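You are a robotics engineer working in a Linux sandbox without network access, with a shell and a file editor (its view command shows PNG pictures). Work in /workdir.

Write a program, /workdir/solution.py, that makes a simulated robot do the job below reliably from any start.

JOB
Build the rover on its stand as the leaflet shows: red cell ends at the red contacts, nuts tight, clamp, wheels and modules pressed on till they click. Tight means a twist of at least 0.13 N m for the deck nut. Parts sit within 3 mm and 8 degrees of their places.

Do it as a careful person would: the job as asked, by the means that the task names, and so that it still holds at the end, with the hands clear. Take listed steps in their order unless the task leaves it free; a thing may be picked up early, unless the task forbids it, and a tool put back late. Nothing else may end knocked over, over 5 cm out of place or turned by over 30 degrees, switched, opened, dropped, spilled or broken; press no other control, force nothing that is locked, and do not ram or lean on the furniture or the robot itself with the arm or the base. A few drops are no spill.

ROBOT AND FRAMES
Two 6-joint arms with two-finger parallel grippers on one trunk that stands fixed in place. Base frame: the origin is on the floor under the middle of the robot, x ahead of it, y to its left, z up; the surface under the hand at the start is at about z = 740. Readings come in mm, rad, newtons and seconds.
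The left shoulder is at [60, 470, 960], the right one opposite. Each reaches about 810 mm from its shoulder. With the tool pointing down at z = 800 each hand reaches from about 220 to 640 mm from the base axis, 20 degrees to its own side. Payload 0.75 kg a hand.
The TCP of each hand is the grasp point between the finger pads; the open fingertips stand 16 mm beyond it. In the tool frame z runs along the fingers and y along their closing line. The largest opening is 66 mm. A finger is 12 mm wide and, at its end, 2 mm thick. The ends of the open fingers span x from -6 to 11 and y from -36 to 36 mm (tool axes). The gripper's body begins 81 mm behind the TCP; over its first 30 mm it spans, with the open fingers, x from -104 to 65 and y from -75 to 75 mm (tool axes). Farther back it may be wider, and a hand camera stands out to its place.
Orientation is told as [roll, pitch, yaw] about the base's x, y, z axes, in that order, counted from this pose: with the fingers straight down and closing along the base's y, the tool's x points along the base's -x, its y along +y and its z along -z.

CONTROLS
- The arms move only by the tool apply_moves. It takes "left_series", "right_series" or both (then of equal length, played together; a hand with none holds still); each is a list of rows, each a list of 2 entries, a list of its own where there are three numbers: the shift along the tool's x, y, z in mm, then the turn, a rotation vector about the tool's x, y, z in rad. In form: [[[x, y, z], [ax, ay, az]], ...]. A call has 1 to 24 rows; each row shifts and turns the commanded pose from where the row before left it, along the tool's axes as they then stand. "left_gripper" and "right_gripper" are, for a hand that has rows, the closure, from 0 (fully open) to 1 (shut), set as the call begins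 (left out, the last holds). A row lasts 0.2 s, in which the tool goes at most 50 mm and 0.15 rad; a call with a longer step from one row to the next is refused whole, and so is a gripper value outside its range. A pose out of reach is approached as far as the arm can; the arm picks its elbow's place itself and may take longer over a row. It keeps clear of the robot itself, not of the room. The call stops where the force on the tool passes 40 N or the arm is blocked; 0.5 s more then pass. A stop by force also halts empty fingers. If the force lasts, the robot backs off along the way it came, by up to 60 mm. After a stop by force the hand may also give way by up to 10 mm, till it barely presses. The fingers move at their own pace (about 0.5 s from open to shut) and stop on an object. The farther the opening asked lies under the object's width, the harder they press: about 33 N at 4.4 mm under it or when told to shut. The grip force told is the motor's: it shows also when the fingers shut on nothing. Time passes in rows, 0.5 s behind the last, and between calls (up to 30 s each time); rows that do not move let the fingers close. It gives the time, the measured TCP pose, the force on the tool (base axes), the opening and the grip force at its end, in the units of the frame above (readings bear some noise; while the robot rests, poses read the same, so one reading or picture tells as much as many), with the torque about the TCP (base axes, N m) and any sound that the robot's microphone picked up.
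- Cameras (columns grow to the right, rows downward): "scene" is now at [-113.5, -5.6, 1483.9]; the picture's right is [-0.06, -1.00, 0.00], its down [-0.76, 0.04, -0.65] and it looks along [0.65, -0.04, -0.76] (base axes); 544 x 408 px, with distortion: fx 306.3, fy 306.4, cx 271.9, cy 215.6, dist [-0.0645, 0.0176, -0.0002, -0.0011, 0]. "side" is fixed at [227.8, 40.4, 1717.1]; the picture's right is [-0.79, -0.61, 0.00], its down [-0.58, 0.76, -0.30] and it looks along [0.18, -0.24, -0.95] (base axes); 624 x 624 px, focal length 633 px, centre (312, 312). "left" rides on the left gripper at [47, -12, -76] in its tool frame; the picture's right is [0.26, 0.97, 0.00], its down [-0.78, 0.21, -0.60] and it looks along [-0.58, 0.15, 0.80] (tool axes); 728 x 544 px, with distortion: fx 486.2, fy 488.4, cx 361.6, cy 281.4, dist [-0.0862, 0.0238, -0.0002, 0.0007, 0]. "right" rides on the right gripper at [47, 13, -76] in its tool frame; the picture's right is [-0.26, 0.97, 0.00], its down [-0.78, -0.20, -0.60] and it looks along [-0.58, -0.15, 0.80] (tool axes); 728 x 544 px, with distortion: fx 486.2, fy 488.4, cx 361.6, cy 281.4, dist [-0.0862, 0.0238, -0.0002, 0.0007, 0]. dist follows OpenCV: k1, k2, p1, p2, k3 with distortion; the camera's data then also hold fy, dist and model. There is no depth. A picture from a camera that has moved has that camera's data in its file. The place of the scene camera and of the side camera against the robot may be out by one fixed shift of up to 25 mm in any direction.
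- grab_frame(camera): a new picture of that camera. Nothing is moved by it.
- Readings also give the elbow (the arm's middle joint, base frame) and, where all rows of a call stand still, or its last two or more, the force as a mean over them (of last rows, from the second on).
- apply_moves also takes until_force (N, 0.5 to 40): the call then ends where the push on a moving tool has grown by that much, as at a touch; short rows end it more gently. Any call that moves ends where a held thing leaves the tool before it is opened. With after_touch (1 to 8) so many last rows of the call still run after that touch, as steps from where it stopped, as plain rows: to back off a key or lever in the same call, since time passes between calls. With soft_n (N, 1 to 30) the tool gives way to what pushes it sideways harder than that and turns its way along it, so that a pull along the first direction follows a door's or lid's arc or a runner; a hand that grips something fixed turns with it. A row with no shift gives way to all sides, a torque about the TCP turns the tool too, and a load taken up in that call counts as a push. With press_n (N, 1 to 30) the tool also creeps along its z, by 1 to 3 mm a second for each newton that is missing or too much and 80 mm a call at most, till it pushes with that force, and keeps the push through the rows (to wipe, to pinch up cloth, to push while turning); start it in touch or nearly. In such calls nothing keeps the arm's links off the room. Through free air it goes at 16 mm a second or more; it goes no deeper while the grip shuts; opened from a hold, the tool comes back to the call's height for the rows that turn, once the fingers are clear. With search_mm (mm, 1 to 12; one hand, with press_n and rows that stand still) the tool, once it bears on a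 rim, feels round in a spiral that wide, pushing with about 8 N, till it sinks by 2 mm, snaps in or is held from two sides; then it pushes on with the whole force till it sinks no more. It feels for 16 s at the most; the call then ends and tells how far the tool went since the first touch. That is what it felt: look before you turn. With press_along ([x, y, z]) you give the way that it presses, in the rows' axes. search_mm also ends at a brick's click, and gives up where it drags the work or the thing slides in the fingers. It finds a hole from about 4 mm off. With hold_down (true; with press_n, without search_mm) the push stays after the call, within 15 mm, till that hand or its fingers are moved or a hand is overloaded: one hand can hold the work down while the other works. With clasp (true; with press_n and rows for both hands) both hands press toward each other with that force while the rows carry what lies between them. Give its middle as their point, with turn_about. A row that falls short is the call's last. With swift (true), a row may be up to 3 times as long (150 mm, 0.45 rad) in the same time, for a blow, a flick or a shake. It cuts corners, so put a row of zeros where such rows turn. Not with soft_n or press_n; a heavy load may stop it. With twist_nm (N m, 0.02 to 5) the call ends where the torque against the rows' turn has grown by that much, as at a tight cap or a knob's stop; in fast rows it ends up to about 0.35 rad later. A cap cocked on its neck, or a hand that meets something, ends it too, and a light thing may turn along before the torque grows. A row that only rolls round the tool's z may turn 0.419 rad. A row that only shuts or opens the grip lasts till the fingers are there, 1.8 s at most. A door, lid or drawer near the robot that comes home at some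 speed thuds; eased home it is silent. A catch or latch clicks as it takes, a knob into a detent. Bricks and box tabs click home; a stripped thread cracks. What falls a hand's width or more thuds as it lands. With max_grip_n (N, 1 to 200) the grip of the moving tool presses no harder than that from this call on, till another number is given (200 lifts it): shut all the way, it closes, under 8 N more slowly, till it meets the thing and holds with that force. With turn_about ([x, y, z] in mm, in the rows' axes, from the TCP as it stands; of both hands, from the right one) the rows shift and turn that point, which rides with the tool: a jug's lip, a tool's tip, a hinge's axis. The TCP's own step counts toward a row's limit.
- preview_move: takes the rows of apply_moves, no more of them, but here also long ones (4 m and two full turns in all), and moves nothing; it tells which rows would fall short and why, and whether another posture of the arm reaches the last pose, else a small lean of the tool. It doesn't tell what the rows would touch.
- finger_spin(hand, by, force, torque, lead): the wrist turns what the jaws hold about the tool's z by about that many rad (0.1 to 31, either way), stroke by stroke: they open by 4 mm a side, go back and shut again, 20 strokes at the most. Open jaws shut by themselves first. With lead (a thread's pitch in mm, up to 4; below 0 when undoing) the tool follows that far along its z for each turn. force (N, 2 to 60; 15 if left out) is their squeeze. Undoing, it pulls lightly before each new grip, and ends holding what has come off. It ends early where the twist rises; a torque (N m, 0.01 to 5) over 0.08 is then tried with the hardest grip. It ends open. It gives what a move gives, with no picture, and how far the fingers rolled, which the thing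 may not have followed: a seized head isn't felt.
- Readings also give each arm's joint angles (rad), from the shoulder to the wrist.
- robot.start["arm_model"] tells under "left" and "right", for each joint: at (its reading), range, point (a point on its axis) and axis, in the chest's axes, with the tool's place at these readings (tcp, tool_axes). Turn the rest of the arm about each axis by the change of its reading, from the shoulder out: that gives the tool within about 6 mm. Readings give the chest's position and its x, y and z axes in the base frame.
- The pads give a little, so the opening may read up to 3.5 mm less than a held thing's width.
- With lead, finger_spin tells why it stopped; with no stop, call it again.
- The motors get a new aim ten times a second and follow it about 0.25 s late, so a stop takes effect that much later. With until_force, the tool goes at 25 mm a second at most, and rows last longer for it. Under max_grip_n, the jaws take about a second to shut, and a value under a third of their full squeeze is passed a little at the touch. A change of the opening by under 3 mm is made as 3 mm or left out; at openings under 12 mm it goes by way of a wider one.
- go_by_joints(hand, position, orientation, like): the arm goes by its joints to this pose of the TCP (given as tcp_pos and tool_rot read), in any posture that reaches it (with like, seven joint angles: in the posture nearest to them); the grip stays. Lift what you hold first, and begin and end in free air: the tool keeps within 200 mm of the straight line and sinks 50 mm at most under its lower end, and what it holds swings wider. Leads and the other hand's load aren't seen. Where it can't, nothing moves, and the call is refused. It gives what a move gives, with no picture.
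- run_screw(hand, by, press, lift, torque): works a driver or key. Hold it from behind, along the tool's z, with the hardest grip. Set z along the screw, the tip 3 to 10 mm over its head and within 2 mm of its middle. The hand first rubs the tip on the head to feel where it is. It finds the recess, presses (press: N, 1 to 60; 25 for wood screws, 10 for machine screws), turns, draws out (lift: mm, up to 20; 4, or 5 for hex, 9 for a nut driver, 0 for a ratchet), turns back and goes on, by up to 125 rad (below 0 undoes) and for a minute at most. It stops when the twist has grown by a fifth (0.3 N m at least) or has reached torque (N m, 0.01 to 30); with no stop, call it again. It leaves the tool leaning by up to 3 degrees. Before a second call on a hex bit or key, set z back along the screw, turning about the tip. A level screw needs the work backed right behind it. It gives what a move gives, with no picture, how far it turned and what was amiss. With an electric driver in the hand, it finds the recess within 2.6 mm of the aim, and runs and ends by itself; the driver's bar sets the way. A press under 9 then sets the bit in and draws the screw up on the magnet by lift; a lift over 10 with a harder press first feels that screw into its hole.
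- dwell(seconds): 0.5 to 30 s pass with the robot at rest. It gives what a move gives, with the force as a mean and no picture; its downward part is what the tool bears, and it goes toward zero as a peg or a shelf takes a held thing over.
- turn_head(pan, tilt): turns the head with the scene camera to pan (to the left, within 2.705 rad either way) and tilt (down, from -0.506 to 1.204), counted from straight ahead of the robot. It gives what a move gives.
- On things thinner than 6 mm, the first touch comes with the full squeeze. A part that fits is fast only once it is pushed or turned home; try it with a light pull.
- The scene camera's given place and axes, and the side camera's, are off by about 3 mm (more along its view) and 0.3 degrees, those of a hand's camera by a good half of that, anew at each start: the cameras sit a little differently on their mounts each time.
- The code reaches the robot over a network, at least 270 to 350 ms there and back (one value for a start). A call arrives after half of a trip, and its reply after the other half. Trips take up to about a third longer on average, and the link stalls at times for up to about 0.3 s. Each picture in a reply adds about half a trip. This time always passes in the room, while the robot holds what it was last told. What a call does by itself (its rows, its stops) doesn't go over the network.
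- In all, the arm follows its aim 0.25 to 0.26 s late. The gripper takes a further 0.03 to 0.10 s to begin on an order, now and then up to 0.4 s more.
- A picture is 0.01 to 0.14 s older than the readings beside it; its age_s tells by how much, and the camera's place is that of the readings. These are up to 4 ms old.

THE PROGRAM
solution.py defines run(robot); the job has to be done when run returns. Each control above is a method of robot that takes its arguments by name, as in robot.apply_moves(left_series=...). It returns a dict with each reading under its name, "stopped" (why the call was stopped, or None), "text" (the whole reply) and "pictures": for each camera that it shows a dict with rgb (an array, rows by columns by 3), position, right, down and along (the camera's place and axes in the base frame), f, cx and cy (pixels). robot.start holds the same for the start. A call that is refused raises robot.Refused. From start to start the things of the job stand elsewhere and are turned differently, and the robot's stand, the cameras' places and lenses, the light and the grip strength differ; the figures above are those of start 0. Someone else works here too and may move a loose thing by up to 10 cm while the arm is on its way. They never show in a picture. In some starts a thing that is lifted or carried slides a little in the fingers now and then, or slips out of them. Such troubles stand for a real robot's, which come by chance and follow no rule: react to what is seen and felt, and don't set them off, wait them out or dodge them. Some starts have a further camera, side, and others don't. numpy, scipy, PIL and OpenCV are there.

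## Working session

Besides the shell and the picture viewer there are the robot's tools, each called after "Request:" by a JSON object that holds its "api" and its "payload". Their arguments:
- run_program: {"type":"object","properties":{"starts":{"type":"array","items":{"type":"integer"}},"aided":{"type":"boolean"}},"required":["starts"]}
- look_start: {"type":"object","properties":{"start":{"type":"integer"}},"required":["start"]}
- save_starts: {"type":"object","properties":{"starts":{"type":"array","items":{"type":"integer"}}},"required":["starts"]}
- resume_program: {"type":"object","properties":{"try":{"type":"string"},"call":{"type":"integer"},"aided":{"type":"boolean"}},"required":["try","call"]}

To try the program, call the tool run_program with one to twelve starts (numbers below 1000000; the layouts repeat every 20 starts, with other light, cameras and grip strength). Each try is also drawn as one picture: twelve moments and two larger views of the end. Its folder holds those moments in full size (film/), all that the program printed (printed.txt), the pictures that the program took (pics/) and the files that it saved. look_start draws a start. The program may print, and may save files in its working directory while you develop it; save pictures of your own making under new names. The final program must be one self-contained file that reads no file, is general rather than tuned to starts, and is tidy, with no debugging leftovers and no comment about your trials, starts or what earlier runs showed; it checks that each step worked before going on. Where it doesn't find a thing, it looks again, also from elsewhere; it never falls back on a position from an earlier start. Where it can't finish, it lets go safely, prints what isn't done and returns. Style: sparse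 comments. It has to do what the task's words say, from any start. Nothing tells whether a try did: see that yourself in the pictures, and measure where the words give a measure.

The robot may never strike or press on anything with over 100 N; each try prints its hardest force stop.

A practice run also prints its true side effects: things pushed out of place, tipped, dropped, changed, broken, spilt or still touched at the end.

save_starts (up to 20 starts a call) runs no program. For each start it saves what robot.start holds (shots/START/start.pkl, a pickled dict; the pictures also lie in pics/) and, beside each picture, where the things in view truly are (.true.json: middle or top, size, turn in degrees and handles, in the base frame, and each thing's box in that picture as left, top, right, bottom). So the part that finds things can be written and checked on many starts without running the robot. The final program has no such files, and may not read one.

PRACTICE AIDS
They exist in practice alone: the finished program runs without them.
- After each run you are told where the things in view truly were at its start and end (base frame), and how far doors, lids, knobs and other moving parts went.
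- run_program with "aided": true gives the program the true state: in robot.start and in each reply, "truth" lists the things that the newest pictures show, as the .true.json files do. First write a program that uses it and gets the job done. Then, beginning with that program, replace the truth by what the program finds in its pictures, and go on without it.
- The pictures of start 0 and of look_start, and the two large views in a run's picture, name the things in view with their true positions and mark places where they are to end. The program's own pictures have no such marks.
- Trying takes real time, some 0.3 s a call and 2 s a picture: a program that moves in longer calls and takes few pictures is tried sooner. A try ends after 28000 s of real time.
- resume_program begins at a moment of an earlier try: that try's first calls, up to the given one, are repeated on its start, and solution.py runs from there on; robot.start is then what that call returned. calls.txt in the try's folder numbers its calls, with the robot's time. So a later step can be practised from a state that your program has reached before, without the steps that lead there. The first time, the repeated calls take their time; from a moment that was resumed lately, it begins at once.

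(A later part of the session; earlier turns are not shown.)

```bash
cd /workdir && cat src/h_bench.py src/i_work.py
```

```text
# ---------------------------------------------------------------- looking and moving about

KIT = {DECK: 1, MOTOR: 2, CELL: 2, CONTROLLER: 1, DRIVER: 1, WHEEL: 2, RANGE: 1, CLAMP: 1, SOUNDER: 1, SPACER: 4, NUT: 4}
FRAME = Shape(box((-300, 185), (-700, 700), (700, 840), DARK) + sum([rod((60, 470 * s), (840, 1000), 95, DARK) for s in BOTH], []))


class Bench:
    """The two hands, and the things on the table as far as they have been seen."""

    def __init__(self, rig):
        self.rig, self.parts, self.views, self.active = rig, [], [], None
        self.finder, self.chassis = Finder(), Part(BODY, ORIGIN)
        self.cells = np.array([(x, y, 5.) for x in np.arange(-185, 161, 15) for y in np.arange(-435, 436, 15)])
        self.hands, self.top, self._relief = [], self.chassis, (None, None)

    def bodies(self, *but):
        held = {hand.load: hand.held for hand in self.hands if hand.load}
        return [(p.kind.shape, held.get(p, p.T)) for p in self.parts + [self.chassis] if p not in but]

    def relief(self, *but):
        base = self.hands[0].base
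        frame = pose((base[:3, 3] / 8).round() * 8, rz(round(heading(base[:, 0]) / .03) * .03))
        bodies = [(shape, pose((T[:3, 3] * 2).round() / 2, rotation(rotvec(T[:3, :3]).round(2))))
                  for shape, T in self.bodies(*but, *[hand.load for hand in self.hands])]
        bodies += [(MAT, ORIGIN), (SURROUNDS, self.finder.table), (FRAME, frame)]
        key = b''.join(T.tobytes() for _, T in bodies)
        if key != self._relief[0]:
            self._relief = key, Relief(bodies)
        return self._relief[1]

    def begin(self):
        """Clears the head's view, finds the station, lets each hand find it too, and looks for the parts."""
        rig, start = self.rig, self.rig.robot.start
        self.hands = [Hand(arm, start['pictures'][arm.name], pose([-480, 0, -748])) for arm in rig.arms]
        for hand in self.hands:
            hand.arm.resume()
            hand.arm.slide([hand.idle], width=WIDEST)
        for pan, tilt in ((0, .95), (-.3, .8), (.3, .8)):
            rig.call('turn_head', pan=pan, tilt=tilt)
            view = View(rig.picture('scene'))
            view.T = self.hands[0].base @ view.T
            station, score = rough_fit(BENCH, spread([100, 150, 3], [.005, .005, .25]), view)
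            if score > .25:
                break
        else:
            raise Trouble('the station is not to be seen')
        for hand in self.hands:
            hand.base = inv(station) @ hand.base
        self.views = [self.find_station(hand, True) for hand in self.hands]
        seen_from = [hand.seen_at for hand in self.hands]
        self.survey()
        for hand, q in zip(self.hands, seen_from):
            hand.anchor = q, hand.tool(q) @ hand.mount

    def find_station(self, hand, first=False):
        for k in range(5):
            self.turn_to(np.array([-20, hand.side * (70 - 20 * k), 0]), 290 - 15 * k, [hand], rz(2. * k) @ [.1 * k, 0, -1])
            if k == 2:
                hand.unsettle(20.)
            view = self.look(hand, first or k > 1)
            if view.sure:
                return view
        raise Trouble(f'the {hand.arm.name} hand does not find the station')

    def use(self, hand):
        """Sends the other hand out of the way."""
        if self.active not in (None, hand):
            self.rest(self.active)
        self.active = hand

    def rest(self, hand):
        self.go(hand, hand.tool(hand.idle))

    def go(self, hand, tool, pace=45.):
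        if hand.arm.astray:
            hand.arm.resume()
        hand.arm.slide(plan_route(hand, self.relief(), tool), pace)
        if hand.arm.lag > .025:
            hand.arm.play_rows([], 3)
        if hand.arm.astray:
            raise Stopped(f'the {hand.arm.name} arm has not got where it was sent')

    def turn_to(self, point, distance, hands=None, along=-EZ):
        hand, tool = plan_look(hands or self.hands, self.relief(), point, distance, along)
        self.use(hand)
        if hand.arm.width < WIDEST - 3:
            hand.arm.open_to(WIDEST)
        self.go(hand, tool)
        return hand

    def track(self, shape, T, cov, slip, view, others):
        """Fits a thing that mostly stays put but may have slid; tells also whether it has."""
        fit = Fit(shape, T, cov, [view], others)
        if fit.share < .5 and fit.count > 80:
            slid = Fit(shape, T, cov + slip, [view], others)
            if slid.share > max(.33, 1.25 * fit.share):
                return slid, True
        return fit, False

    def look(self, hand, first=False):
        """Takes a picture and finds from it where the hand truly is, and the rover, which has play on its stand."""
        view = hand.view(self.rig.picture(hand.arm.name))
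        others = self.bodies() + self.finder.fixed[1:]
        if first:
            T = rough_fit(BENCH, hand.doubt(), view)[0]
            for _ in range(4):
                fit = Fit(STATION, T, hand.doubt() / 20, [view], others, tries=3000)
                T = fit.T
        else:
            fit, slid = self.track(MAT, ORIGIN, hand.doubt(), sliding(5, 200), view, others)
            for each in self.hands * slid:
                each.unsettle(5.)
        view.sure, view.fit = fit.share > (.42 if first else .3) and fit.count > 30, [fit]
        if view.sure:
            hand.learn(view, fit.T, fit.info)
        if view.sure or not first:
            self.follow_rover(hand, view)
        return view

    def follow_rover(self, hand, view):
        top, doubt, play = self.top, hand.doubt(), sliding(.4, 70)
        A = adjoint(inv(top.T))
        fit, slid = self.track(top.kind.shape, top.T, A @ (doubt + play) @ A.T, sliding(2, 70), view,
                               self.bodies(top) + self.finder.fixed)
        view.fit.append(fit)
        view.amiss = fit.count > 150 and fit.share < .1
        if fit.count > 40 and fit.share > .25:
            play, seen, info = sliding(2, 70) if slid else play, fit.T @ inv(top.T), A.T @ fit.info @ A
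            error = step(doubt @ np.linalg.solve(doubt + play, change(ORIGIN, seen)))
            hand.learn(view, error, info @ np.linalg.inv(np.eye(6) + play @ info))
            self.shift_rover(step(change(error, seen)))

    def shift_rover(self, motion):
        for part in [self.chassis] + [p for p in self.parts if p.seat]:
            part.T = motion @ part.T

    def cover(self, views):
        """How well each cell of the table has been seen."""
        seen = np.zeros(len(self.cells))
        for view in views:
            sight_ = self.cells - view.T[:3, 3]
            shown = np.all([view.shows(view.project(self.cells + d)) for d in 14 * np.r_[np.eye(3), -np.eye(3)[:2]]], 0)
            seen += shown * np.clip(2.5 * -unit(sight_)[:, 2] - 1.1, 0, 1) * np.clip((420 - norm(sight_)) / 130, 0, 1)
        return seen

    def scan(self, need, views, most, slant, least=.1):
        """Looks at the table till its cells have been seen as often as needed."""
        near = np.exp(-.5 * (norm(self.cells[:, None] - self.cells) / 55) ** 2)
        aimed = np.zeros(len(self.cells))
        for _ in range(most):
            lack = near @ np.clip(need - self.cover(views), 0, 1) / near.sum(1).max() / (1 + 2 * aimed)
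            if lack.max() < least:
                break
            k = (lack * (1 + 3 * (self.cells[:, 1] * self.active.side > -60) * (lack > least))).argmax()
            aimed += near[k]
            with suppress(Trouble):
                view = self.look(self.turn_to(self.cells[k], 235, along=rz(2.4 * len(views)) @ [slant, 0, -1]))
                views += [view] * bool(view.sure)
        return views

    def missing(self):
        return {kind: n for kind, count in KIT.items() if (n := count - sum(p.kind is kind for p in self.parts))}

    def recognise(self, views, least=.4):
        for view in views:
            self.finder.prepare(view, self.bodies())
        for kind, count in self.missing().items():
            self.parts += self.finder.search(kind, count, views, self.bodies(), least)

    def survey(self, kind=None):
        """Looks over the whole table, and again from elsewhere while parts (of a kind) are missing."""
        views, self.views = self.views, []
        for need, most, slant, least in ((1.1, 18, .2, .45), (2.2, 12, .45, .33), (3.3, 10, .6, .2)):
            self.recognise(self.scan(need, views, most, slant), least)
            if kind not in self.missing() if kind else not self.missing():
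                break

    def search_near(self, kind, place, views=()):
        """Looks for a part that is not where it was."""
        views, near = list(views), norm(self.cells - place * [1, 1, 0])
        for need, most in ((0, 0), (1.2 * (near < 45), 2), (1.5 * (near < 120), 5)):
            self.recognise(self.scan(need, views, most, .45, .02))
            if kind not in self.missing():
                return
        self.survey(kind)

    def review(self, part, view):
        """Corrects a lying part's pose by a new view; False if it isn't there."""
        finder, kind, others = self.finder, part.kind, self.bodies(part)
        finder.prepare(view, others)
        fit = Fit(kind.shape, part.T, spread(1., .025), [view], finder.fixed + others)
        stayed = finder.rate(kind, fit, [view]).merit > finder.FAINT and kind.off(fit.T, part.T)[0] < 2
        views = finder.showing(kind, part.T, part.views, 2) * int(stayed) + [view]
        for earlier in views[:-1]:
            finder.prepare(earlier, others)
        found = [finder.identify(kind, view, part.T[:3, 3], views, others)]
        found.append(finder.rate(kind, finder.settle(kind, part.T, views, others), views))
        found[-1].weight *= 1.15
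        best = max(found, key=lambda p: p.weight)
        note('review', kind.name, stayed, '%.2f' % best.merit, change(part.T, kind.nearest(best.T, part.T)))
        if best.merit < (finder.FAINT if stayed and best is found[-1] else finder.LEAST):
            return False
        T = kind.nearest(best.T, part.T)
        if kind is WHEEL:
            sides = [T, T @ pose(R=rx(PI))]
            T = max(sides, key=lambda T: sum(finder.evidence(v, *skin(kind.shape, T, v.T[:3, 3], 30)[:2]).sum() for v in views)
                    + 4 * T[:3, 2] @ part.T[:3, 2])
            note('sides', [[round(float(finder.evidence(v, *skin(kind.shape, T, v.T[:3, 3], 30)[:2]).sum())) for v in views] for T in sides], T[:3, 2])
        part.T = Fit(kind.shape, T, world_spread(T, [.25, .25, .1], .003), [view], finder.fixed + others).T
        part.views, part.merit = views, best.merit
        return True


# ---------------------------------------------------------------- handling parts

feel_load_fits = []
THREAD, LEAD, TIGHT = 5., .8 / 2 / PI, .13
RESTS = (-28.5, 275., 8.), (*HOLDER, 16.)


class Moved(Trouble):
    """A part is not where it was taken to be."""


class Seat:
    """A part's place on its host (None: the chassis).

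    The part comes in against `way`. Its `tip` may first touch `entry` mm before its place, and it is past all rims
    `inside` mm before it. It is pushed with up to `push` N, at a `slant` that keeps the rover from tipping. The
    `mark` is what it goes onto, as seen from the place. A nut stands `proud` by the thread still to be run down.
    """

    def __init__(self, kind, T, entry, tip, push, host=None, mark=None, way=EZ, slant=0 * EZ, inside=None):
        self.kind, self.T, self.entry, self.tip, self.push = kind, T, entry, tip, push
        self.host, self.mark, self.way, self.slant = host, mark, way, slant
        self.clicks, self.inside = push > 20, inside or max(entry - 2.5, .8)
        self.empty()

    def empty(self):
        self.part, self.done = None, False
        self.proud, self.idle, self.strokes = THREAD * (self.kind is NUT), [0.], 0


class Handler(Bench):
    """Takes parts up and lays them down."""

    def __init__(self, rig):
        super().__init__(rig)
        self.shunned = []

    def steer(self, hand, tool, point=(0, 0, 10), way=EZ, levers=(15, 15), free=True, force=0 * EZ):
        """One small move toward a tool pose; errors along a way count less."""
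        R = hand.base[:3, :3]
        along = np.outer(way @ R, way @ R)
        across = np.eye(3) - along
        weights = block_diag(across + .4 * along, levers[0] * across + levers[1] * along)
        hand.arm.nudge(hand.joints(tool), point, weights, free, force @ R)

    def glide(self, hand, tool, pace=12., free=True):
        """A straight move at an easy pace."""
        here, before = hand.tool(), hand.arm.q
        parts = np.linspace(0, 1, 2 + int(norm(tool[:3, 3] - here[:3, 3]) / 15))[1:]
        hand.arm.slide([hand.joints(blend(here, tool, f)) for f in parts], pace)
        if free:
            hand.arm.learn(before, True)

    def opening(self, part, tool, width):
        """A wide opening that still clears the things around."""
        relief = self.relief(part)
        for gap in (16, 12, 9, 7):
            if crowding(relief, tool[None], width, min(width + gap + 1, WIDEST))[0] < 0:
                return min(width + gap, WIDEST)
        return width + 5

    def back_off(self, hand, distance=45.):
        here = hand.tool()
        for lean in (0, .5, 1):
            tool = shifted(here, unit(-here[:3, 2] + lean * EZ) * distance)
            if strain(hand, tool[None])[0] < np.inf:
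                return self.glide(hand, tool, 15., False)
        self.glide(hand, here @ pose([0, 0, -15]), free=False)

    def lose(self, part, views=()):
        """Forgets where a part is and looks for it."""
        self.parts.remove(part)
        self.search_near(part.kind, part.T[:3, 3], views)
        raise Moved(f'the {part.kind.name} was not where it should be')

    def approach(self, hand, part, G, width):
        """Brings the hand near a grasp, with two looks on the way. It opens to at least a width."""
        planned = part.T
        self.use(hand)
        if hand.arm.width < WIDEST - 3:
            hand.arm.open_to(WIDEST, 1)
        for back in (min(part.kind.girth / 4, 14) + 65, 32):
            tool = part.T @ G @ pose([0, 0, -back])
            if back > 40:
                self.go(hand, tool if strain(hand, tool[None])[0] < np.inf else part.T @ G @ pose([0, 0, -40]))
            else:
                if crowding(self.relief(part), tool[None], WIDEST, WIDEST, 1)[0] > -2:
                    hand.arm.open_to(width, 1)
                self.glide(hand, tool, 20.)
            view = self.look(hand)
            if part.seat or part is self.chassis:
                continue
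            if not self.review(part, view):
                self.shunned.append(part.T @ G)
                self.back_off(hand)
                self.lose(part, [view])
            distance, turn = part.kind.off(part.T, planned)
            if distance > 6 or turn > .15:
                self.back_off(hand, 25)
                raise Moved(f'the {part.kind.name} lay otherwise')

    def seize(self, hand, part, g, twist=0.):
        """Shuts the fingers on a part. One that lies askew to them by a twist is squared as they close."""
        grasps, arm = grasps_of(part.kind), hand.arm
        G = inv(part.T) @ spun(part.T @ grasps.poses[g], twist, apply(part.T, grasps.middle[g]))
        width, least = grasps.width[g], gape(grasps.width[g], twist)
        self.approach(hand, part, G, max(least, width + 16))
        tool = part.T @ G
        if crowding(self.relief(part), tool[None], width, width + 4)[0] > 1.5:
            self.shunned.append(tool)
            raise Moved(f'no room round the {part.kind.name}')
        arm.open_to(self.opening(part, tool, least - 5), 1)
        self.glide(hand, tool @ pose([0, 0, -13]))
        for back in (8, 3.5, 0, 0, 0):
            if back or norm(change(hand.tool(), tool)[:3]) > .9:
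                self.steer(hand, tool @ pose([0, 0, -back]), way=tool[:3, 2])
        note('at grasp', change(hand.tool(), tool), arm.force)
        arm.open_to(0, 4, max_grip_n=200)
        note('width', arm.width, width)
        if not width - 5 < arm.width < width + 2:
            arm.open_to(max(arm.width, width) + 10)
            self.back_off(hand)
            self.shunned.append(tool)
            if part.seat or part is self.chassis:
                raise Moved(f'the {part.kind.name} was not caught')
            self.lose(part)

    def take_up(self, hand, part, g, twist=0.):
        """Grips a part and notes how it sits in the hand, squared and centred by the fingers."""
        self.seize(hand, part, g, twist)
        middle, closing, width = part.kind.pinches[grasps_of(part.kind).pinch[g]]
        grip = inv(hand.tool()) @ part.T
        R, centre = grip[:3, :3], apply(grip, middle)
        across = EY - R[:, 2] * R[1, 2] if part.kind.round or part.kind is DECK else R @ closing * np.sign(R[1] @ closing)
        R = swing(across, EY) @ R
        hand.load, hand.pinch = part, (centre * [1, 0, 1], width)
        hand.grip = hand.first_grip = pose(centre * [1, 0, 1] - R @ middle, R)

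    def pick(self, part, move):
        hand, part.T = move.hand, move.start
        self.take_up(hand, part, move.grasp, move.twist)
        P = apply(part.T, part.kind.shape.points)
        self.glide(hand, shifted(hand.tool(), EZ * max(25, (self.relief().under(P, 3) - P[:, 2]).max() + 10)), 8., False)

    def feel_load(self, hand, view):
        """Finds in a view how the held part sits; it may have slid down between the fingers."""
        part, tool, width = hand.load, hand.tool(), hand.arm.width
        if width < hand.pinch[1] - 6:
            raise Stopped(f'the {part.kind.name} has left the fingers')
        gap = view.project(apply(tool, list(itertools.product((-6, 14), around(0, width / 2), (-6, 20)))))
        cv2.fillConvexPoly(view.free, cv2.convexHull(gap.astype(np.int32)), 1)
        others = self.finder.fixed + self.bodies(part) + [(jaws(round(width)), tool)]
        A = adjoint(inv(hand.first_grip) @ pose(hand.pinch[0]))
        aside = .9 if len(hand.meetings) < 6 else .45
        tight, loose = spread([.6, aside, .6], [.006, .015, .006]), spread([3, aside, 3], [.012, .12, .012])
        firm, *slid = (Fit(part.kind.shape, shifted(tool @ hand.first_grip, -drop * EZ), A @ cov @ A.T, [view], others, worth=60)
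                       for drop, cov in ((0, tight), (0, loose), (5, loose), (10, loose), (15, loose)))
        feel_load_fits[:] = [firm, *slid]
        slid = max(slid, key=lambda fit: fit.share - 4 / (fit.count + 1))
        note('load', firm.count, '%.2f %.2f' % (firm.share, slid.share), *[np.linalg.solve(A, change(tool @ hand.first_grip, f.T)) * [1, 1, 1, 1e3, 1e3, 1e3] for f in (firm, slid)])
        if slid.share - 4 / (slid.count + 1) > max(1.2 * firm.share + .04, .2):
            firm, hand.first_grip = slid, inv(tool) @ slid.T
        elif firm.count > 50 and firm.share > .35:
            hand.recentre(apply(inv(tool) @ firm.T @ inv(hand.first_grip), hand.pinch[0])[1])
        hand.grip = inv(hand.tool()) @ firm.T

    def release(self, hand):
        part = hand.load
        part.T, part.views, hand.load = hand.held, [], None
        hand.arm.ease(wait=3, width=self.opening(part, hand.tool(), hand.pinch[1] - 2))
        self.back_off(hand, 40 + part.kind.girth / 4)
        hand.arm.open_to(WIDEST, 1)

    def set_down(self, hand, T):
        """Lays the held part down, to take it anew."""
        part = hand.load
        self.go(hand, shifted(T, 28 * EZ) @ inv(hand.grip), 35.)
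        self.feel_load(hand, self.look(hand))
        tool = T @ inv(hand.grip)
        self.glide(hand, shifted(tool, 8 * EZ))
        for height in (4, 1, -1.5):
            self.steer(hand, shifted(tool, height * EZ), free=height > 2)
        hand.arm.ease()
        self.release(hand)
        view = self.look(hand)
        if not self.review(part, view):
            self.lose(part, [view])

    def plan(self, part, goal, lift=30 * EZ, without=None):
        m = plan_carry(self.hands, self.relief(part, without), part.kind, part.T, goal, lift, self.shunned)
        note('plan', part.kind.name, *((m.hand.arm.name, m.final, plan_carry.note, m.twist, (m.start @ (G := grasps_of(part.kind).poses[m.grasp]))[:3, 2], (m.end @ G)[:3, 2], m.end[:3, 3], G[:3, 3]) if m else ()))
        return m

    def park(self, part):
        """Lays a part that is in the way on a free spot of the mat."""
        relief, kind = self.relief(), part.kind
        turns = [rz(yaw) @ kind.levelled(part.T)[:3, :3] for yaw in (0, .8, -.8, 1.6)]
        for spot in parking_spots(relief, kind, [part.T[:3, 3]]):
            for T in laid(relief, kind, spot, turns)[:1]:
                if move := self.plan(part, T):
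                    self.pick(part, move)
                    return self.set_down(move.hand, move.end)
        raise Trouble(f'the {kind.name} is in the way')

    def hold_in_place(self, part, way, hands=None):
        """The hand and the grasp that are best to push a part along a way."""
        grasps = grasps_of(part.kind)
        options = [(hand, *grasps.costs(hand, part.T, self.relief(part), way)) for hand in hands or self.hands]
        hand, costs, poses = min(options, key=lambda o: (o[1] + grasps.cost + grasps.weak).min())
        g = (costs + grasps.cost + grasps.weak).argmin()
        if costs[g] + grasps.weak[g] == np.inf:
            raise Trouble(f'no grasp reaches the {part.kind.name}')
        part.T = poses[g]
        return hand, g

    def haul(self, distance):
        """Pulls the station part of a distance nearer, by the foot of one of the chassis's front studs.

        An arm is strong only along its own reach, so it pulls on a slant. The other arm then makes up for that.
        """
        aside, force, off = -self.active.drift()[1, 3], 0., np.zeros(3)
        way = np.array([-1, .5 if aside < 4 else -.5, 0])
        length = min(distance, max(distance / 2 + abs(aside), 20))
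        hand, g = self.hold_in_place(self.chassis, length * way, [self.hands[int(way[1] < 0)]])
        self.seize(hand, self.chassis, g)
        arm, start = hand.arm, hand.tool()
        with suppress(Stopped):
            while -off[0] < length - 2 and force < 45 and norm(arm.force) < 35 and arm.lag < .1 and arm.width > 1.5:
                self.steer(hand, shifted(start, off + 4 * way), way=unit(way), free=False, force=-force * EX)
                before, off = off, (hand.tool() - start)[:3, 3] * [1, 1, 0]
                force += np.clip(3.5 - (off - before) @ unit(way), -1, 2.5 if norm(arm.force) < 28 else 1)
                note('  haul', force, (hand.tool() - start)[:3, 3], change(start, hand.tool())[3:], arm.force, arm.width, (arm.command - arm.order_for(arm.q)) * 1e3, arm.torque)
            arm.ease()
        self.leave_station([hand], off)

    def push_back(self):
        """Slides the station toward where it stood; each hand takes one of the mat's emptied rests."""
        goals, widths = [], []
        for hand in self.hands:
            self.find_station(hand)
        for hand, (x, y, width) in zip(self.hands, RESTS):
            tools = np.array([pose([x, y, 1.8], rz(s * PI / 2) @ DOWN) @ pose([-PAD_X, 0, -16]) for s in BOTH])
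            tool, self.active = tools[strain(hand, tools).argmin()], hand
            self.go(hand, shifted(tool, 50 * EZ))
            self.look(hand)
            hand.arm.open_to(width + 18, 1)
            self.glide(hand, shifted(tool, 14 * EZ))
            for height in (7, 2.5, 0):
                self.steer(hand, shifted(tool, height * EZ))
            hand.arm.open_to(0, 4, max_grip_n=200)
            goals.append(apply(hand.drift(), hand.tool()[:3, 3]))
            widths.append(hand.arm.width)

        def lacks():
            return np.array([goal - hand.tool()[:3, 3] for hand, goal in zip(self.hands, goals)]) * [1, 1, 0]
        first, last, forces = lacks(), lacks(), np.full(2, 5.)
        with suppress(Stopped):
            while lacks()[:, 0].max() > 12 and forces.max() < 36:
                if any(abs(hand.arm.width - width) > 2.5 for hand, width in zip(self.hands, widths)):
                    break
                k = lacks()[:, 0].argmax()
                hand, lack = self.hands[k], lacks()[k]
                forces[k] += np.clip(1.5 - .5 * (last[k, 0] - lack[0]), -1, 1.5)
                last[k] = lack
                hand.arm.ease((forces[k] * unit(lack + 10 * EX) + 3 * EZ) @ hand.base[:3, :3])
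                note('  push', k, forces, lacks()[:, :2].ravel(), '%.1f' % hand.tool()[2, 3], hand.arm.force, '%.3f %.1f' % (hand.arm.lag, hand.arm.width))
        for hand in self.hands:
            hand.arm.ease()
        self.leave_station(self.hands, (first - lacks()).mean(0))

    def leave_station(self, hands, moved):
        """Takes hands off the station that they have moved, and finds it anew."""
        for hand in self.hands:
            hand.base = shifted(hand.base, -moved)
            hand.unsettle(8.)
        for hand in hands:
            hand.arm.open_to(hand.arm.width + 12)
            self.back_off(hand, 55)
        for hand in sorted(self.hands, key=lambda hand: hand is not self.active):
            self.find_station(hand)
        self.finder.table = hand.drift()
        note('hauled', *[change(ORIGIN, h.drift()) for h in self.hands])
```

```bash
cd /workdir && cat src/j_build.py
```

```text
# ---------------------------------------------------------------- fitting parts

class Fitter(Handler):
    """Puts parts into their seats."""

    def __init__(self, rig):
        super().__init__(rig)
        self.planned, self.heard = ORIGIN, 0

    def goal(self, seat):
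        return (seat.host.part if seat.host else self.chassis).T @ shifted(seat.T, seat.proud * EZ)

    def sense(self, hand, seat, doubt=.5):
        """One look at a seat and at the held part."""
        view = self.look(hand)
        if view.amiss:
            raise Stopped('the rover is not seen on its stand')
        if seat.mark and not seat.part:
            goal, others = self.goal(seat), self.bodies(self.chassis, seat.host and seat.host.part)
            fit = Fit(seat.mark, goal, world_spread(goal, [doubt, doubt, .1], .001), [view], others, worth=40)
            note('mark', fit.count, '%.2f' % fit.share, fit.T[:3, 3] - goal[:3, 3])
            if fit.count > 12 and fit.share > .3:
                seat.T = seat.T @ pose(change(goal, fit.T)[:3])
        if hand.load:
            self.feel_load(hand, view)
        return view

    def over(self, hand, seat, height, aside=0.):
        """The tool pose that holds the part over its seat."""
        goal = seat.kind.nearest(self.goal(seat), self.planned)
        return shifted(goal, seat.way * height + aside) @ inv(hand.grip)

    def tip(self, hand, seat):
        """The held part's tip in the tool's frame, its height over its place, and how far aside it is."""
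        goal = seat.kind.nearest(self.goal(seat), hand.held)
        tip = -seat.tip * seat.way @ goal[:3, :3]
        off = apply(hand.held, tip) - apply(goal, tip)
        return apply(hand.grip, tip), off @ seat.way, off - seat.way * (off @ seat.way)

    def line_up(self, hand, seat, height, aside=0., free=True, force=0 * EZ):
        size = seat.kind.size
        self.steer(hand, self.over(hand, seat, height, aside), self.tip(hand, seat)[0], seat.way,
                   (.6 * size, 3 if seat.kind.round else size), free, force)
        note('  to %.1f' % height, '%.1f' % norm(force), '%.2f' % self.tip(hand, seat)[1], self.tip(hand, seat)[2], hand.arm.force)
        return self.tip(hand, seat)[1]

    def resistance(self, hand, seat):
        return hand.base[:3, :3] @ hand.arm.force @ seat.way

    def enter(self, hand, seat, close):
        """Brings the held part past the rims of its seat, feeling round in a spiral where it lands on one."""
        for over in (4, 1.7, -.5, -3)[close:]:
            height = self.line_up(hand, seat, max(seat.entry + over, -.3), free=over > 1)
            if height > seat.entry + max(over, 1) + 2.5 and self.resistance(hand, seat) > 5:
                return False
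        u, k = unit(np.cross(seat.way, EX)), 0
        v = np.cross(seat.way, u)
        for _ in range(26):
            if height < seat.inside or k > (8 if seat.kind is NUT else 17):
                break
            aside = (u * np.cos(2.4 * k) + v * np.sin(2.4 * k)) * .45 * np.sqrt(k)
            force = (unit(aside - self.tip(hand, seat)[2]) - seat.way) * min(k / 2, 1.5)
            before, height = height, self.line_up(hand, seat, height - (1.5 if k else 2), aside, False, force)
            if before - height < .9:
                k += 1
                if k % 6 == 0:
                    self.sense(hand, seat)
                    height = self.tip(hand, seat)[1]
        return height < seat.inside

    def latched(self):
        return self.rig.catches[self.heard:][-1:] == [1]

    def home(self, hand, seat, slack):
        return self.latched() if seat.clicks else self.tip(hand, seat)[1] < slack

    def drive(self, hand, seat):
        """Pushes an entered part on, harder and harder, till it is home or goes no farther."""
        _, height, aside = self.tip(hand, seat)
        force, push = 0., seat.slant - seat.way
        if height > 14:
            self.glide(hand, self.over(hand, seat, 7), 6., False)
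            height = self.tip(hand, seat)[1]
        while force < 2 * seat.push and height > -7 and norm(self.tip(hand, seat)[2]) < 5:
            if self.home(hand, seat, .8) or force and self.resistance(hand, seat) > seat.push:
                break
            before, advance = height, np.clip(height + .3, 1, 3)
            try:
                height = self.line_up(hand, seat, height - advance, aside / 2, False, force * push)
            except Stopped:
                break
            if before - height < .3 * advance or height < 0:
                force += max(1.5, seat.push / 7)
        hand.arm.ease(5 * self.latched() * push @ hand.base[:3, :3])
        if not self.latched():
            self.sense(hand, seat)
        note('seated', self.latched(), self.tip(hand, seat)[1:], hand.arm.force)
        return self.home(hand, seat, 1.7)

    def withdraw(self, hand, seat, height):
        """Draws the held part back, by 3 mm at least, to a height over where it may first touch."""
        distance = max(seat.entry + height - self.tip(hand, seat)[1], 3)
        self.glide(hand, shifted(hand.tool(), seat.way * distance), 6., False)

    def insert(self, hand, seat):
        """Puts the held part into its seat, trying anew while it lands on a rim; False if it is still out.

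        A nut is never drawn far back, as its thread may have caught.
        """
        nut, width = seat.kind is NUT, hand.pinch[1]
        self.go(hand, self.over(hand, seat, seat.entry + 24) @ pose([-10 * nut, 0, 0]), 35.)
        self.sense(hand, seat)
        tool = self.over(hand, seat, 0)[None]
        if strain(hand, tool, -.02)[0] == np.inf or crowding(self.relief(), tool, width, width)[0] > 3:
            note('awkward', strain(hand, tool, -.02), crowding(self.relief(), tool, width, width))
            return False
        self.glide(hand, self.over(hand, seat, seat.entry + 10))
        self.line_up(hand, seat, seat.entry + 6.5)
        for left in (2, 1, 0):
            self.sense(hand, seat)
            if self.enter(hand, seat, nut and left < 2) and (self.drive(hand, seat) or self.drive(hand, seat)):
                return True
            if self.latched() or self.tip(hand, seat)[1] < (seat.entry + 1 if nut and not left else seat.inside):
                return True
            self.withdraw(hand, seat, 18 if not left else 2 if nut else 6.5)
        return False

    def leave(self, hand, seat):
        """Lets go of a part in its seat; tells whether it is home."""
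        seat.part, hand.load.seat = hand.load, seat
        self.release(hand)
        height = self.recheck(hand, seat)
        return self.latched() if seat.clicks else height < 2.2 and seat.kind is not NUT

    def press(self, seat):
        """Presses a part that lies in its seat on."""
        hand, g = self.hold_in_place(seat.part, 20 * seat.way)
        self.planned = seat.part.T
        self.take_up(hand, seat.part, g)
        self.drive(hand, seat)
        return self.leave(hand, seat)

    def inspect(self, hand, seat):
        """How far a part that was let go stands out of its seat; None if it isn't seen in it."""
        view, kind, part = self.sense(hand, seat), seat.kind, seat.part
        goal = kind.nearest(self.goal(seat), part.T)
        others = self.finder.fixed + self.bodies(part)
        fits = [Fit(kind.shape, T, world_spread(T, shift, turn), [view], others)
                for T, shift, turn in ((goal, [.5, .5, .3], .01), (part.T, 2., .06))]
        note('inspect', *[(f.count, round(f.share, 2), change(goal, f.T) * [1, 1, 1, 1e3, 1e3, 1e3]) for f in fits])
        fit = fits[0 if self.latched() else int(fits[1].score > 1.3 * fits[0].score + 5)]
        part.T, height = fit.T, (fit.T - goal)[:3, 3] @ seat.way
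        distance, turn = kind.off(fit.T, shifted(goal, seat.way * np.clip(height, 0, seat.inside)))
        return height if self.latched() or fit.share > .18 and distance < 2.5 and turn < .12 else None

    def recheck(self, hand, seat):
        """Inspects a seat, if need be from other sides too; empties it if its part is not seen in it."""
        part = seat.part
        for k in range(3):
            if k:
                hand = self.turn_to(self.goal(seat)[:3, 3], 170, along=unit(rz(2.5 * k) @ [.35, 0, -1] - seat.way))
            if (height := self.inspect(hand, seat)) is not None:
                return height
        seat.empty()
        part.seat = None
        self.lose(part)

    def stroke(self, hand, tools, grip):
        """Turns a nut along the tool poses and goes back; tells the twist that the wrist has felt."""
        arm, pad = hand.arm, (PAD_X, 0, 13)

        def stray(tool):
            return norm(apply(hand.tool(), pad) - apply(tool, pad))
        for _ in range(4):
            if stray(tools[0]) > 1.1:
                self.steer(hand, tools[0], pad)
        path = [hand.joints(T) for T in tools]
        arm.slide(path[1:], 10., wait=5, width=0, max_grip_n=grip)
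        twist, held = arm.torque[5] / tools[0][2, 2], stray(tools[-1]) < 6 and 18.5 < arm.width < 24
        note('stroke', len(tools) - 1, grip, apply(hand.tool(), pad) - apply(tools[-1], pad), 'twist %.3f w %.1f' % (twist, arm.width), arm.force)
        if not held:
            arm.open_to(34)
            raise Stopped('the fingers came off the nut')
        arm.slide(path[-2::-1], 10., wait=3, width=29)
        return twist

    def screw_down(self, seat):
        """Runs a nut down with a light grip. Then tightens it in short strokes, till a firm grip slips on it."""
        part = seat.part
        hand, tools = plan_stroke(self.hands, self.relief(part), self.goal(seat)[:3, 3] - seat.proud * EZ)
        note('stroke plan', hand.arm.name, len(tools), tools[0][:3, 2])
        self.use(hand)
        self.gauge(hand, seat, tools[[min(len(tools) - 1, 20), 0]])
        placed = pose(self.goal(seat)[:3, 3] - seat.proud * EZ) @ tools
        hand.arm.open_to(29, 1)
        self.glide(hand, shifted(placed[0], (seat.proud + 7) * EZ))
        self.glide(hand, shifted(placed[0], seat.proud * EZ), 5.)
        while seat.proud > .25:
            heights = [h for h in seat.proud - LEAD * STRIDE * np.arange(len(tools)) if h > .2]
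            seat.idle.append(self.stroke(hand, [shifted(T, EZ * max(h - 1, 0)) for T, h in zip(placed, heights)], 8))
            seat.proud, part.T = heights[-1], self.goal(seat)
        tight, twists = False, []
        while not tight and len(twists) < 30:
            twists.append(self.stroke(hand, placed[:5], 23) - min(np.median(seat.idle), .03))
            seat.strokes += 1
            tight = len(twists) > 7 and np.median(twists[-5:]) > TIGHT * np.clip(1.6 - seat.strokes / 30, 0, 1)
        seat.proud, part.T = 0., self.goal(seat)
        self.back_off(hand, 35)
        self.gauge(hand, seat, tools[[0, min(len(tools) - 1, 20)]])
        return tight and not seat.proud

    def gauge(self, hand, seat, tools):
        """Sees from two sides that a nut is on its stud, where it is, and whether it is as high as reckoned."""
        views = []
        hand.arm.open_to(WIDEST, 1)
        for tool in tools:
            self.go(hand, pose(self.goal(seat)[:3, 3] + 30 * EZ) @ tool)
            views.append(self.look(hand))
        goal = self.goal(seat)
        fit = Fit(NUT.shape, goal, world_spread(goal, [1.2, 1.2, 2.5], .01), views, self.finder.fixed + self.bodies(seat.part))
        off = change(goal, fit.T)[:3]
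        note('gauge', fit.count, '%.2f' % fit.share, fit.T[:3, 3] - goal[:3, 3])
        if fit.share < .2:
            self.recheck(hand, seat)
            raise Moved('the nut was not seen from there')
        seat.T = seat.T @ pose(off * [1, 1, 0])
        if abs(off[2]) > 1.4:
            seat.proud = float(np.clip(seat.proud + off[2] - .3, 0, THREAD))


# ---------------------------------------------------------------- the job

SPAN, LEFT_OFF = 675., 36.


class Builder(Fitter):
    def __init__(self, rig):
        super().__init__(rig)
        self.seats, self.stuck = seats(), False

    def see_face(self, wheel):
        """A wheel's hub can only be told from its cap in a view from the side."""
        centre, axis = wheel.T[:3, 3], wheel.T[:3, 2]
        if all(abs(unit(v.T[:3, 3] - centre) @ axis) < .5 or norm(v.T[:3, 3] - centre) > 260 for v in wheel.views):
            view = self.look(self.turn_to(centre, 190, along=unit(-axis * np.sign(axis @ centre) - EZ)))
            if not self.review(wheel, view):
                self.lose(wheel, [view])

    def recover(self, seat):
        """Frees a hand that was stopped; puts back what it holds, or looks for what it has lost."""
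        hand, part, self.stuck = self.active, self.active.load, False
        if part and not part.seat and hand.arm.width > hand.pinch[1] - 6:
            _, height, aside = self.tip(hand, seat) if seat and seat.kind is part.kind else (None, np.inf, EX)
            near = height < seat.entry + 10 and norm(aside) < 8 if seat else False
            if near and (self.latched() or part.kind is NUT and height < seat.entry + 1):
                seat.done = self.leave(hand, seat)
                return
            try:
                self.withdraw(hand, seat, 18) if near else self.glide(hand, shifted(hand.tool(), 25 * EZ), 8., False)
            except Stopped:
                print(f'The {part.kind.name} is caught.')
            else:
                return self.set_down(hand, part.T)
        if part:
            part.T, hand.load = hand.held, None
        hand.arm.open_to(max(hand.arm.width, 20) + 6)
        self.back_off(hand, 30)
        if part and not part.seat:
            self.lose(part)

    def persist(self, step_, done, seat=None, tries=12):
        """Takes a step again and again, recovering from its troubles, till it is done."""
        self.shunned, self.heard = [], len(self.rig.catches)
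        for _ in range(tries):
            try:
                if self.stuck:
                    self.recover(seat)
                if not done():
                    step_()
            except (Trouble, np.linalg.LinAlgError) as why:
                print(f'Once more: {why}.')
                note('TROUBLE', why)
                self.stuck = isinstance(why, Stopped) or bool(self.active.load)
            if done() and not self.stuck:
                return True
        return False

    def choose(self, seat):
        """The nearest part that can be brought to a seat, and the plan for it. Clears the way if there is none."""
        goal, lift = self.goal(seat), seat.way * (seat.entry + 24)
        if all(p.seat for p in self.parts if p.kind is seat.kind):
            self.survey(seat.kind)
        loose = sorted([p for p in self.parts if not p.seat], key=lambda p: norm(p.T[:3, 3] - goal[:3, 3]))
        spares = [p for p in loose if p.kind is seat.kind]
        if not spares:
            raise Trouble(f'no {seat.kind.name} is to be seen')
        for part in spares:
            if part.kind is WHEEL:
                self.see_face(part)
            if move := self.plan(part, goal, lift):
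                return part, move
        for part, other in itertools.product(spares, loose):
            near = min(norm(other.T[:3, 3] - T[:3, 3]) for T in (part.T, goal)) < other.kind.size + 80
            if other is not part and near and self.plan(part, goal, lift, other):
                self.park(other)
                raise Moved(f'the {other.kind.name} was in the way')
        self.lose(spares[0])

    def bring(self, seat):
        """Moves a part one step on toward a seat; tells whether it is then home."""
        if seat.kind is NUT:
            self.sense(self.turn_to(self.goal(seat)[:3, 3], 140), seat, .9)
        part, move = self.choose(seat)
        hand, self.planned = move.hand, move.end
        self.pick(part, move)
        if not move.final:
            self.set_down(hand, move.end)
        elif self.insert(hand, seat):
            return self.leave(hand, seat)
        else:
            self.shunned.append(move.start @ grasps_of(part.kind).poses[move.grasp])
            self.set_down(hand, move.start)
        return False

    def advance(self, seat):
        seat.done = (self.bring if not seat.part else self.screw_down if seat.kind is NUT else self.press)(seat)

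    def fill(self, seat):
        if not self.persist(lambda: self.advance(seat), lambda: seat.done, seat):
            raise Trouble(f'the {seat.kind.name} could not be fitted')
        note('DONE', seat.kind.name)
        if seat.kind is DECK:
            self.cover_chassis(seat)
        self.finder.ground = Relief([(MAT, ORIGIN)] + self.bodies(*[p for p in self.parts if not p.seat]))

    def cover_chassis(self, seat):
        """From now on the rover is followed by its deck."""
        deck = self.top = seat.part
        level = pose([*deck.T[:2, 3], seat.T[2, 3]], rz(heading(deck.T[:, 0])))
        self.shift_rover(level @ inv(self.goal(seat)))
        deck.T = level

    def audit(self):
        """While more catches were heard to let go than to take again, presses the clicked parts on once more."""
        clicked = [seat for seat in self.seats if seat.clicks and seat.done]
        for seat in clicked[::-1]:
            self.persist(lambda: self.press(seat), lambda: sum(self.rig.catches) >= len(clicked), seat, 1)

    def overreach(self):
        """How far the station has to come nearer till the arms reach all over the chassis with ease."""
        far = np.array([(*at, 0) for at in STUDS[:2]] + [(60, 40, 0), (60, -40, 0)])
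        for d in range(0, 100, 4):
            if np.min([norm((far - d * EX - hand.shoulder)[:, :2]) for hand in self.hands], 0).max() < SPAN - 10 * (d > 0):
                break
        return d

    def draw_near(self):
        """Clears the strip before the station and pulls it nearer."""
        for part in self.parts:
            P = apply(part.T, part.kind.shape.hull)
            if P[:, 0].min() < MAT_X[0] + 3 and np.abs(P[:, 1]).min() < MAT_Y + 15:
                return self.park(part)
        self.haul(self.overreach())

    def offset(self):
        """How far the ends of the station are from where they stood."""
        ends = np.array([(0, MAT_Y * side, 0) for side in BOTH])
        return norm(apply(self.active.drift(), ends) - ends).max()

    def prepare(self):
        self.begin()
        if self.overreach():
            self.persist(self.draw_near, lambda: not self.overreach())
            self.parts = []
            self.survey()

    def build(self):
        self.prepare()
        for seat in self.seats:
            self.fill(seat)
            self.audit()

    def finish(self):
        self.persist(self.push_back, lambda: self.offset() < LEFT_OFF, tries=4)
        for hand in self.hands:
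            self.rest(hand)


def seats():
    """The places of all parts, in the leaflet's order."""
    shaft = Shape(rod((0, 0), (-2.3, 9.5), 3, WHITE) + rod((0, 0), (8.2, 15.5), 4.9, YELLOW), bevel=.8)
    motors = [Seat(MOTOR, pose([44, 40 * s, 35.1], rx(PI * (s > 0))), 13, 11, 8, inside=3.) for s in BOTH]
    clamp = Seat(CLAMP, pose([44.05, 0, 51.1]), 6.5, 5, 32)
    wheels = [Seat(WHEEL, pose([0, -25.5, 0], rx(-PI / 2)), 10.3, 8, 30, motor, shaft, s * EY, -.3 * EZ)
              for s, motor in zip(BOTH, motors)]
    cells = [Seat(CELL, pose([x, 0, 33.1], rx(-red * PI / 2)), 15, 9, 9) for x, red in CELL_SEATS.items()]
    spacers = [Seat(SPACER, pose([*at, 41.1]), 42.5, 17, 5, mark=Shape(stud((0, 0), 41.1))) for at in STUDS]
    deck = Seat(DECK, pose([0, 0, 60.5]), 8.2, 2, 8)
    nuts = [Seat(NUT, pose([*at, 68.9]), 1.5, 8, 3, mark=Shape(stud((0, 0), 68.9 + THREAD)), inside=.9) for at in STUDS]
    modules = [Seat(kind, pose(at), entry, at[2], 32, deck, slant=.25 * EX * (kind is RANGE)) for kind, at, entry in (
        (CONTROLLER, (43, 0, 13.5), 4.4), (DRIVER, (-9, 33, 13.5), 4.4), (SOUNDER, (-9, -34, 11.5), 5),
        (RANGE, (-57.6, 0, 25), 5.9))]
    return [*motors, clamp, *wheels, *cells, *spacers, deck, *nuts, *modules]
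```

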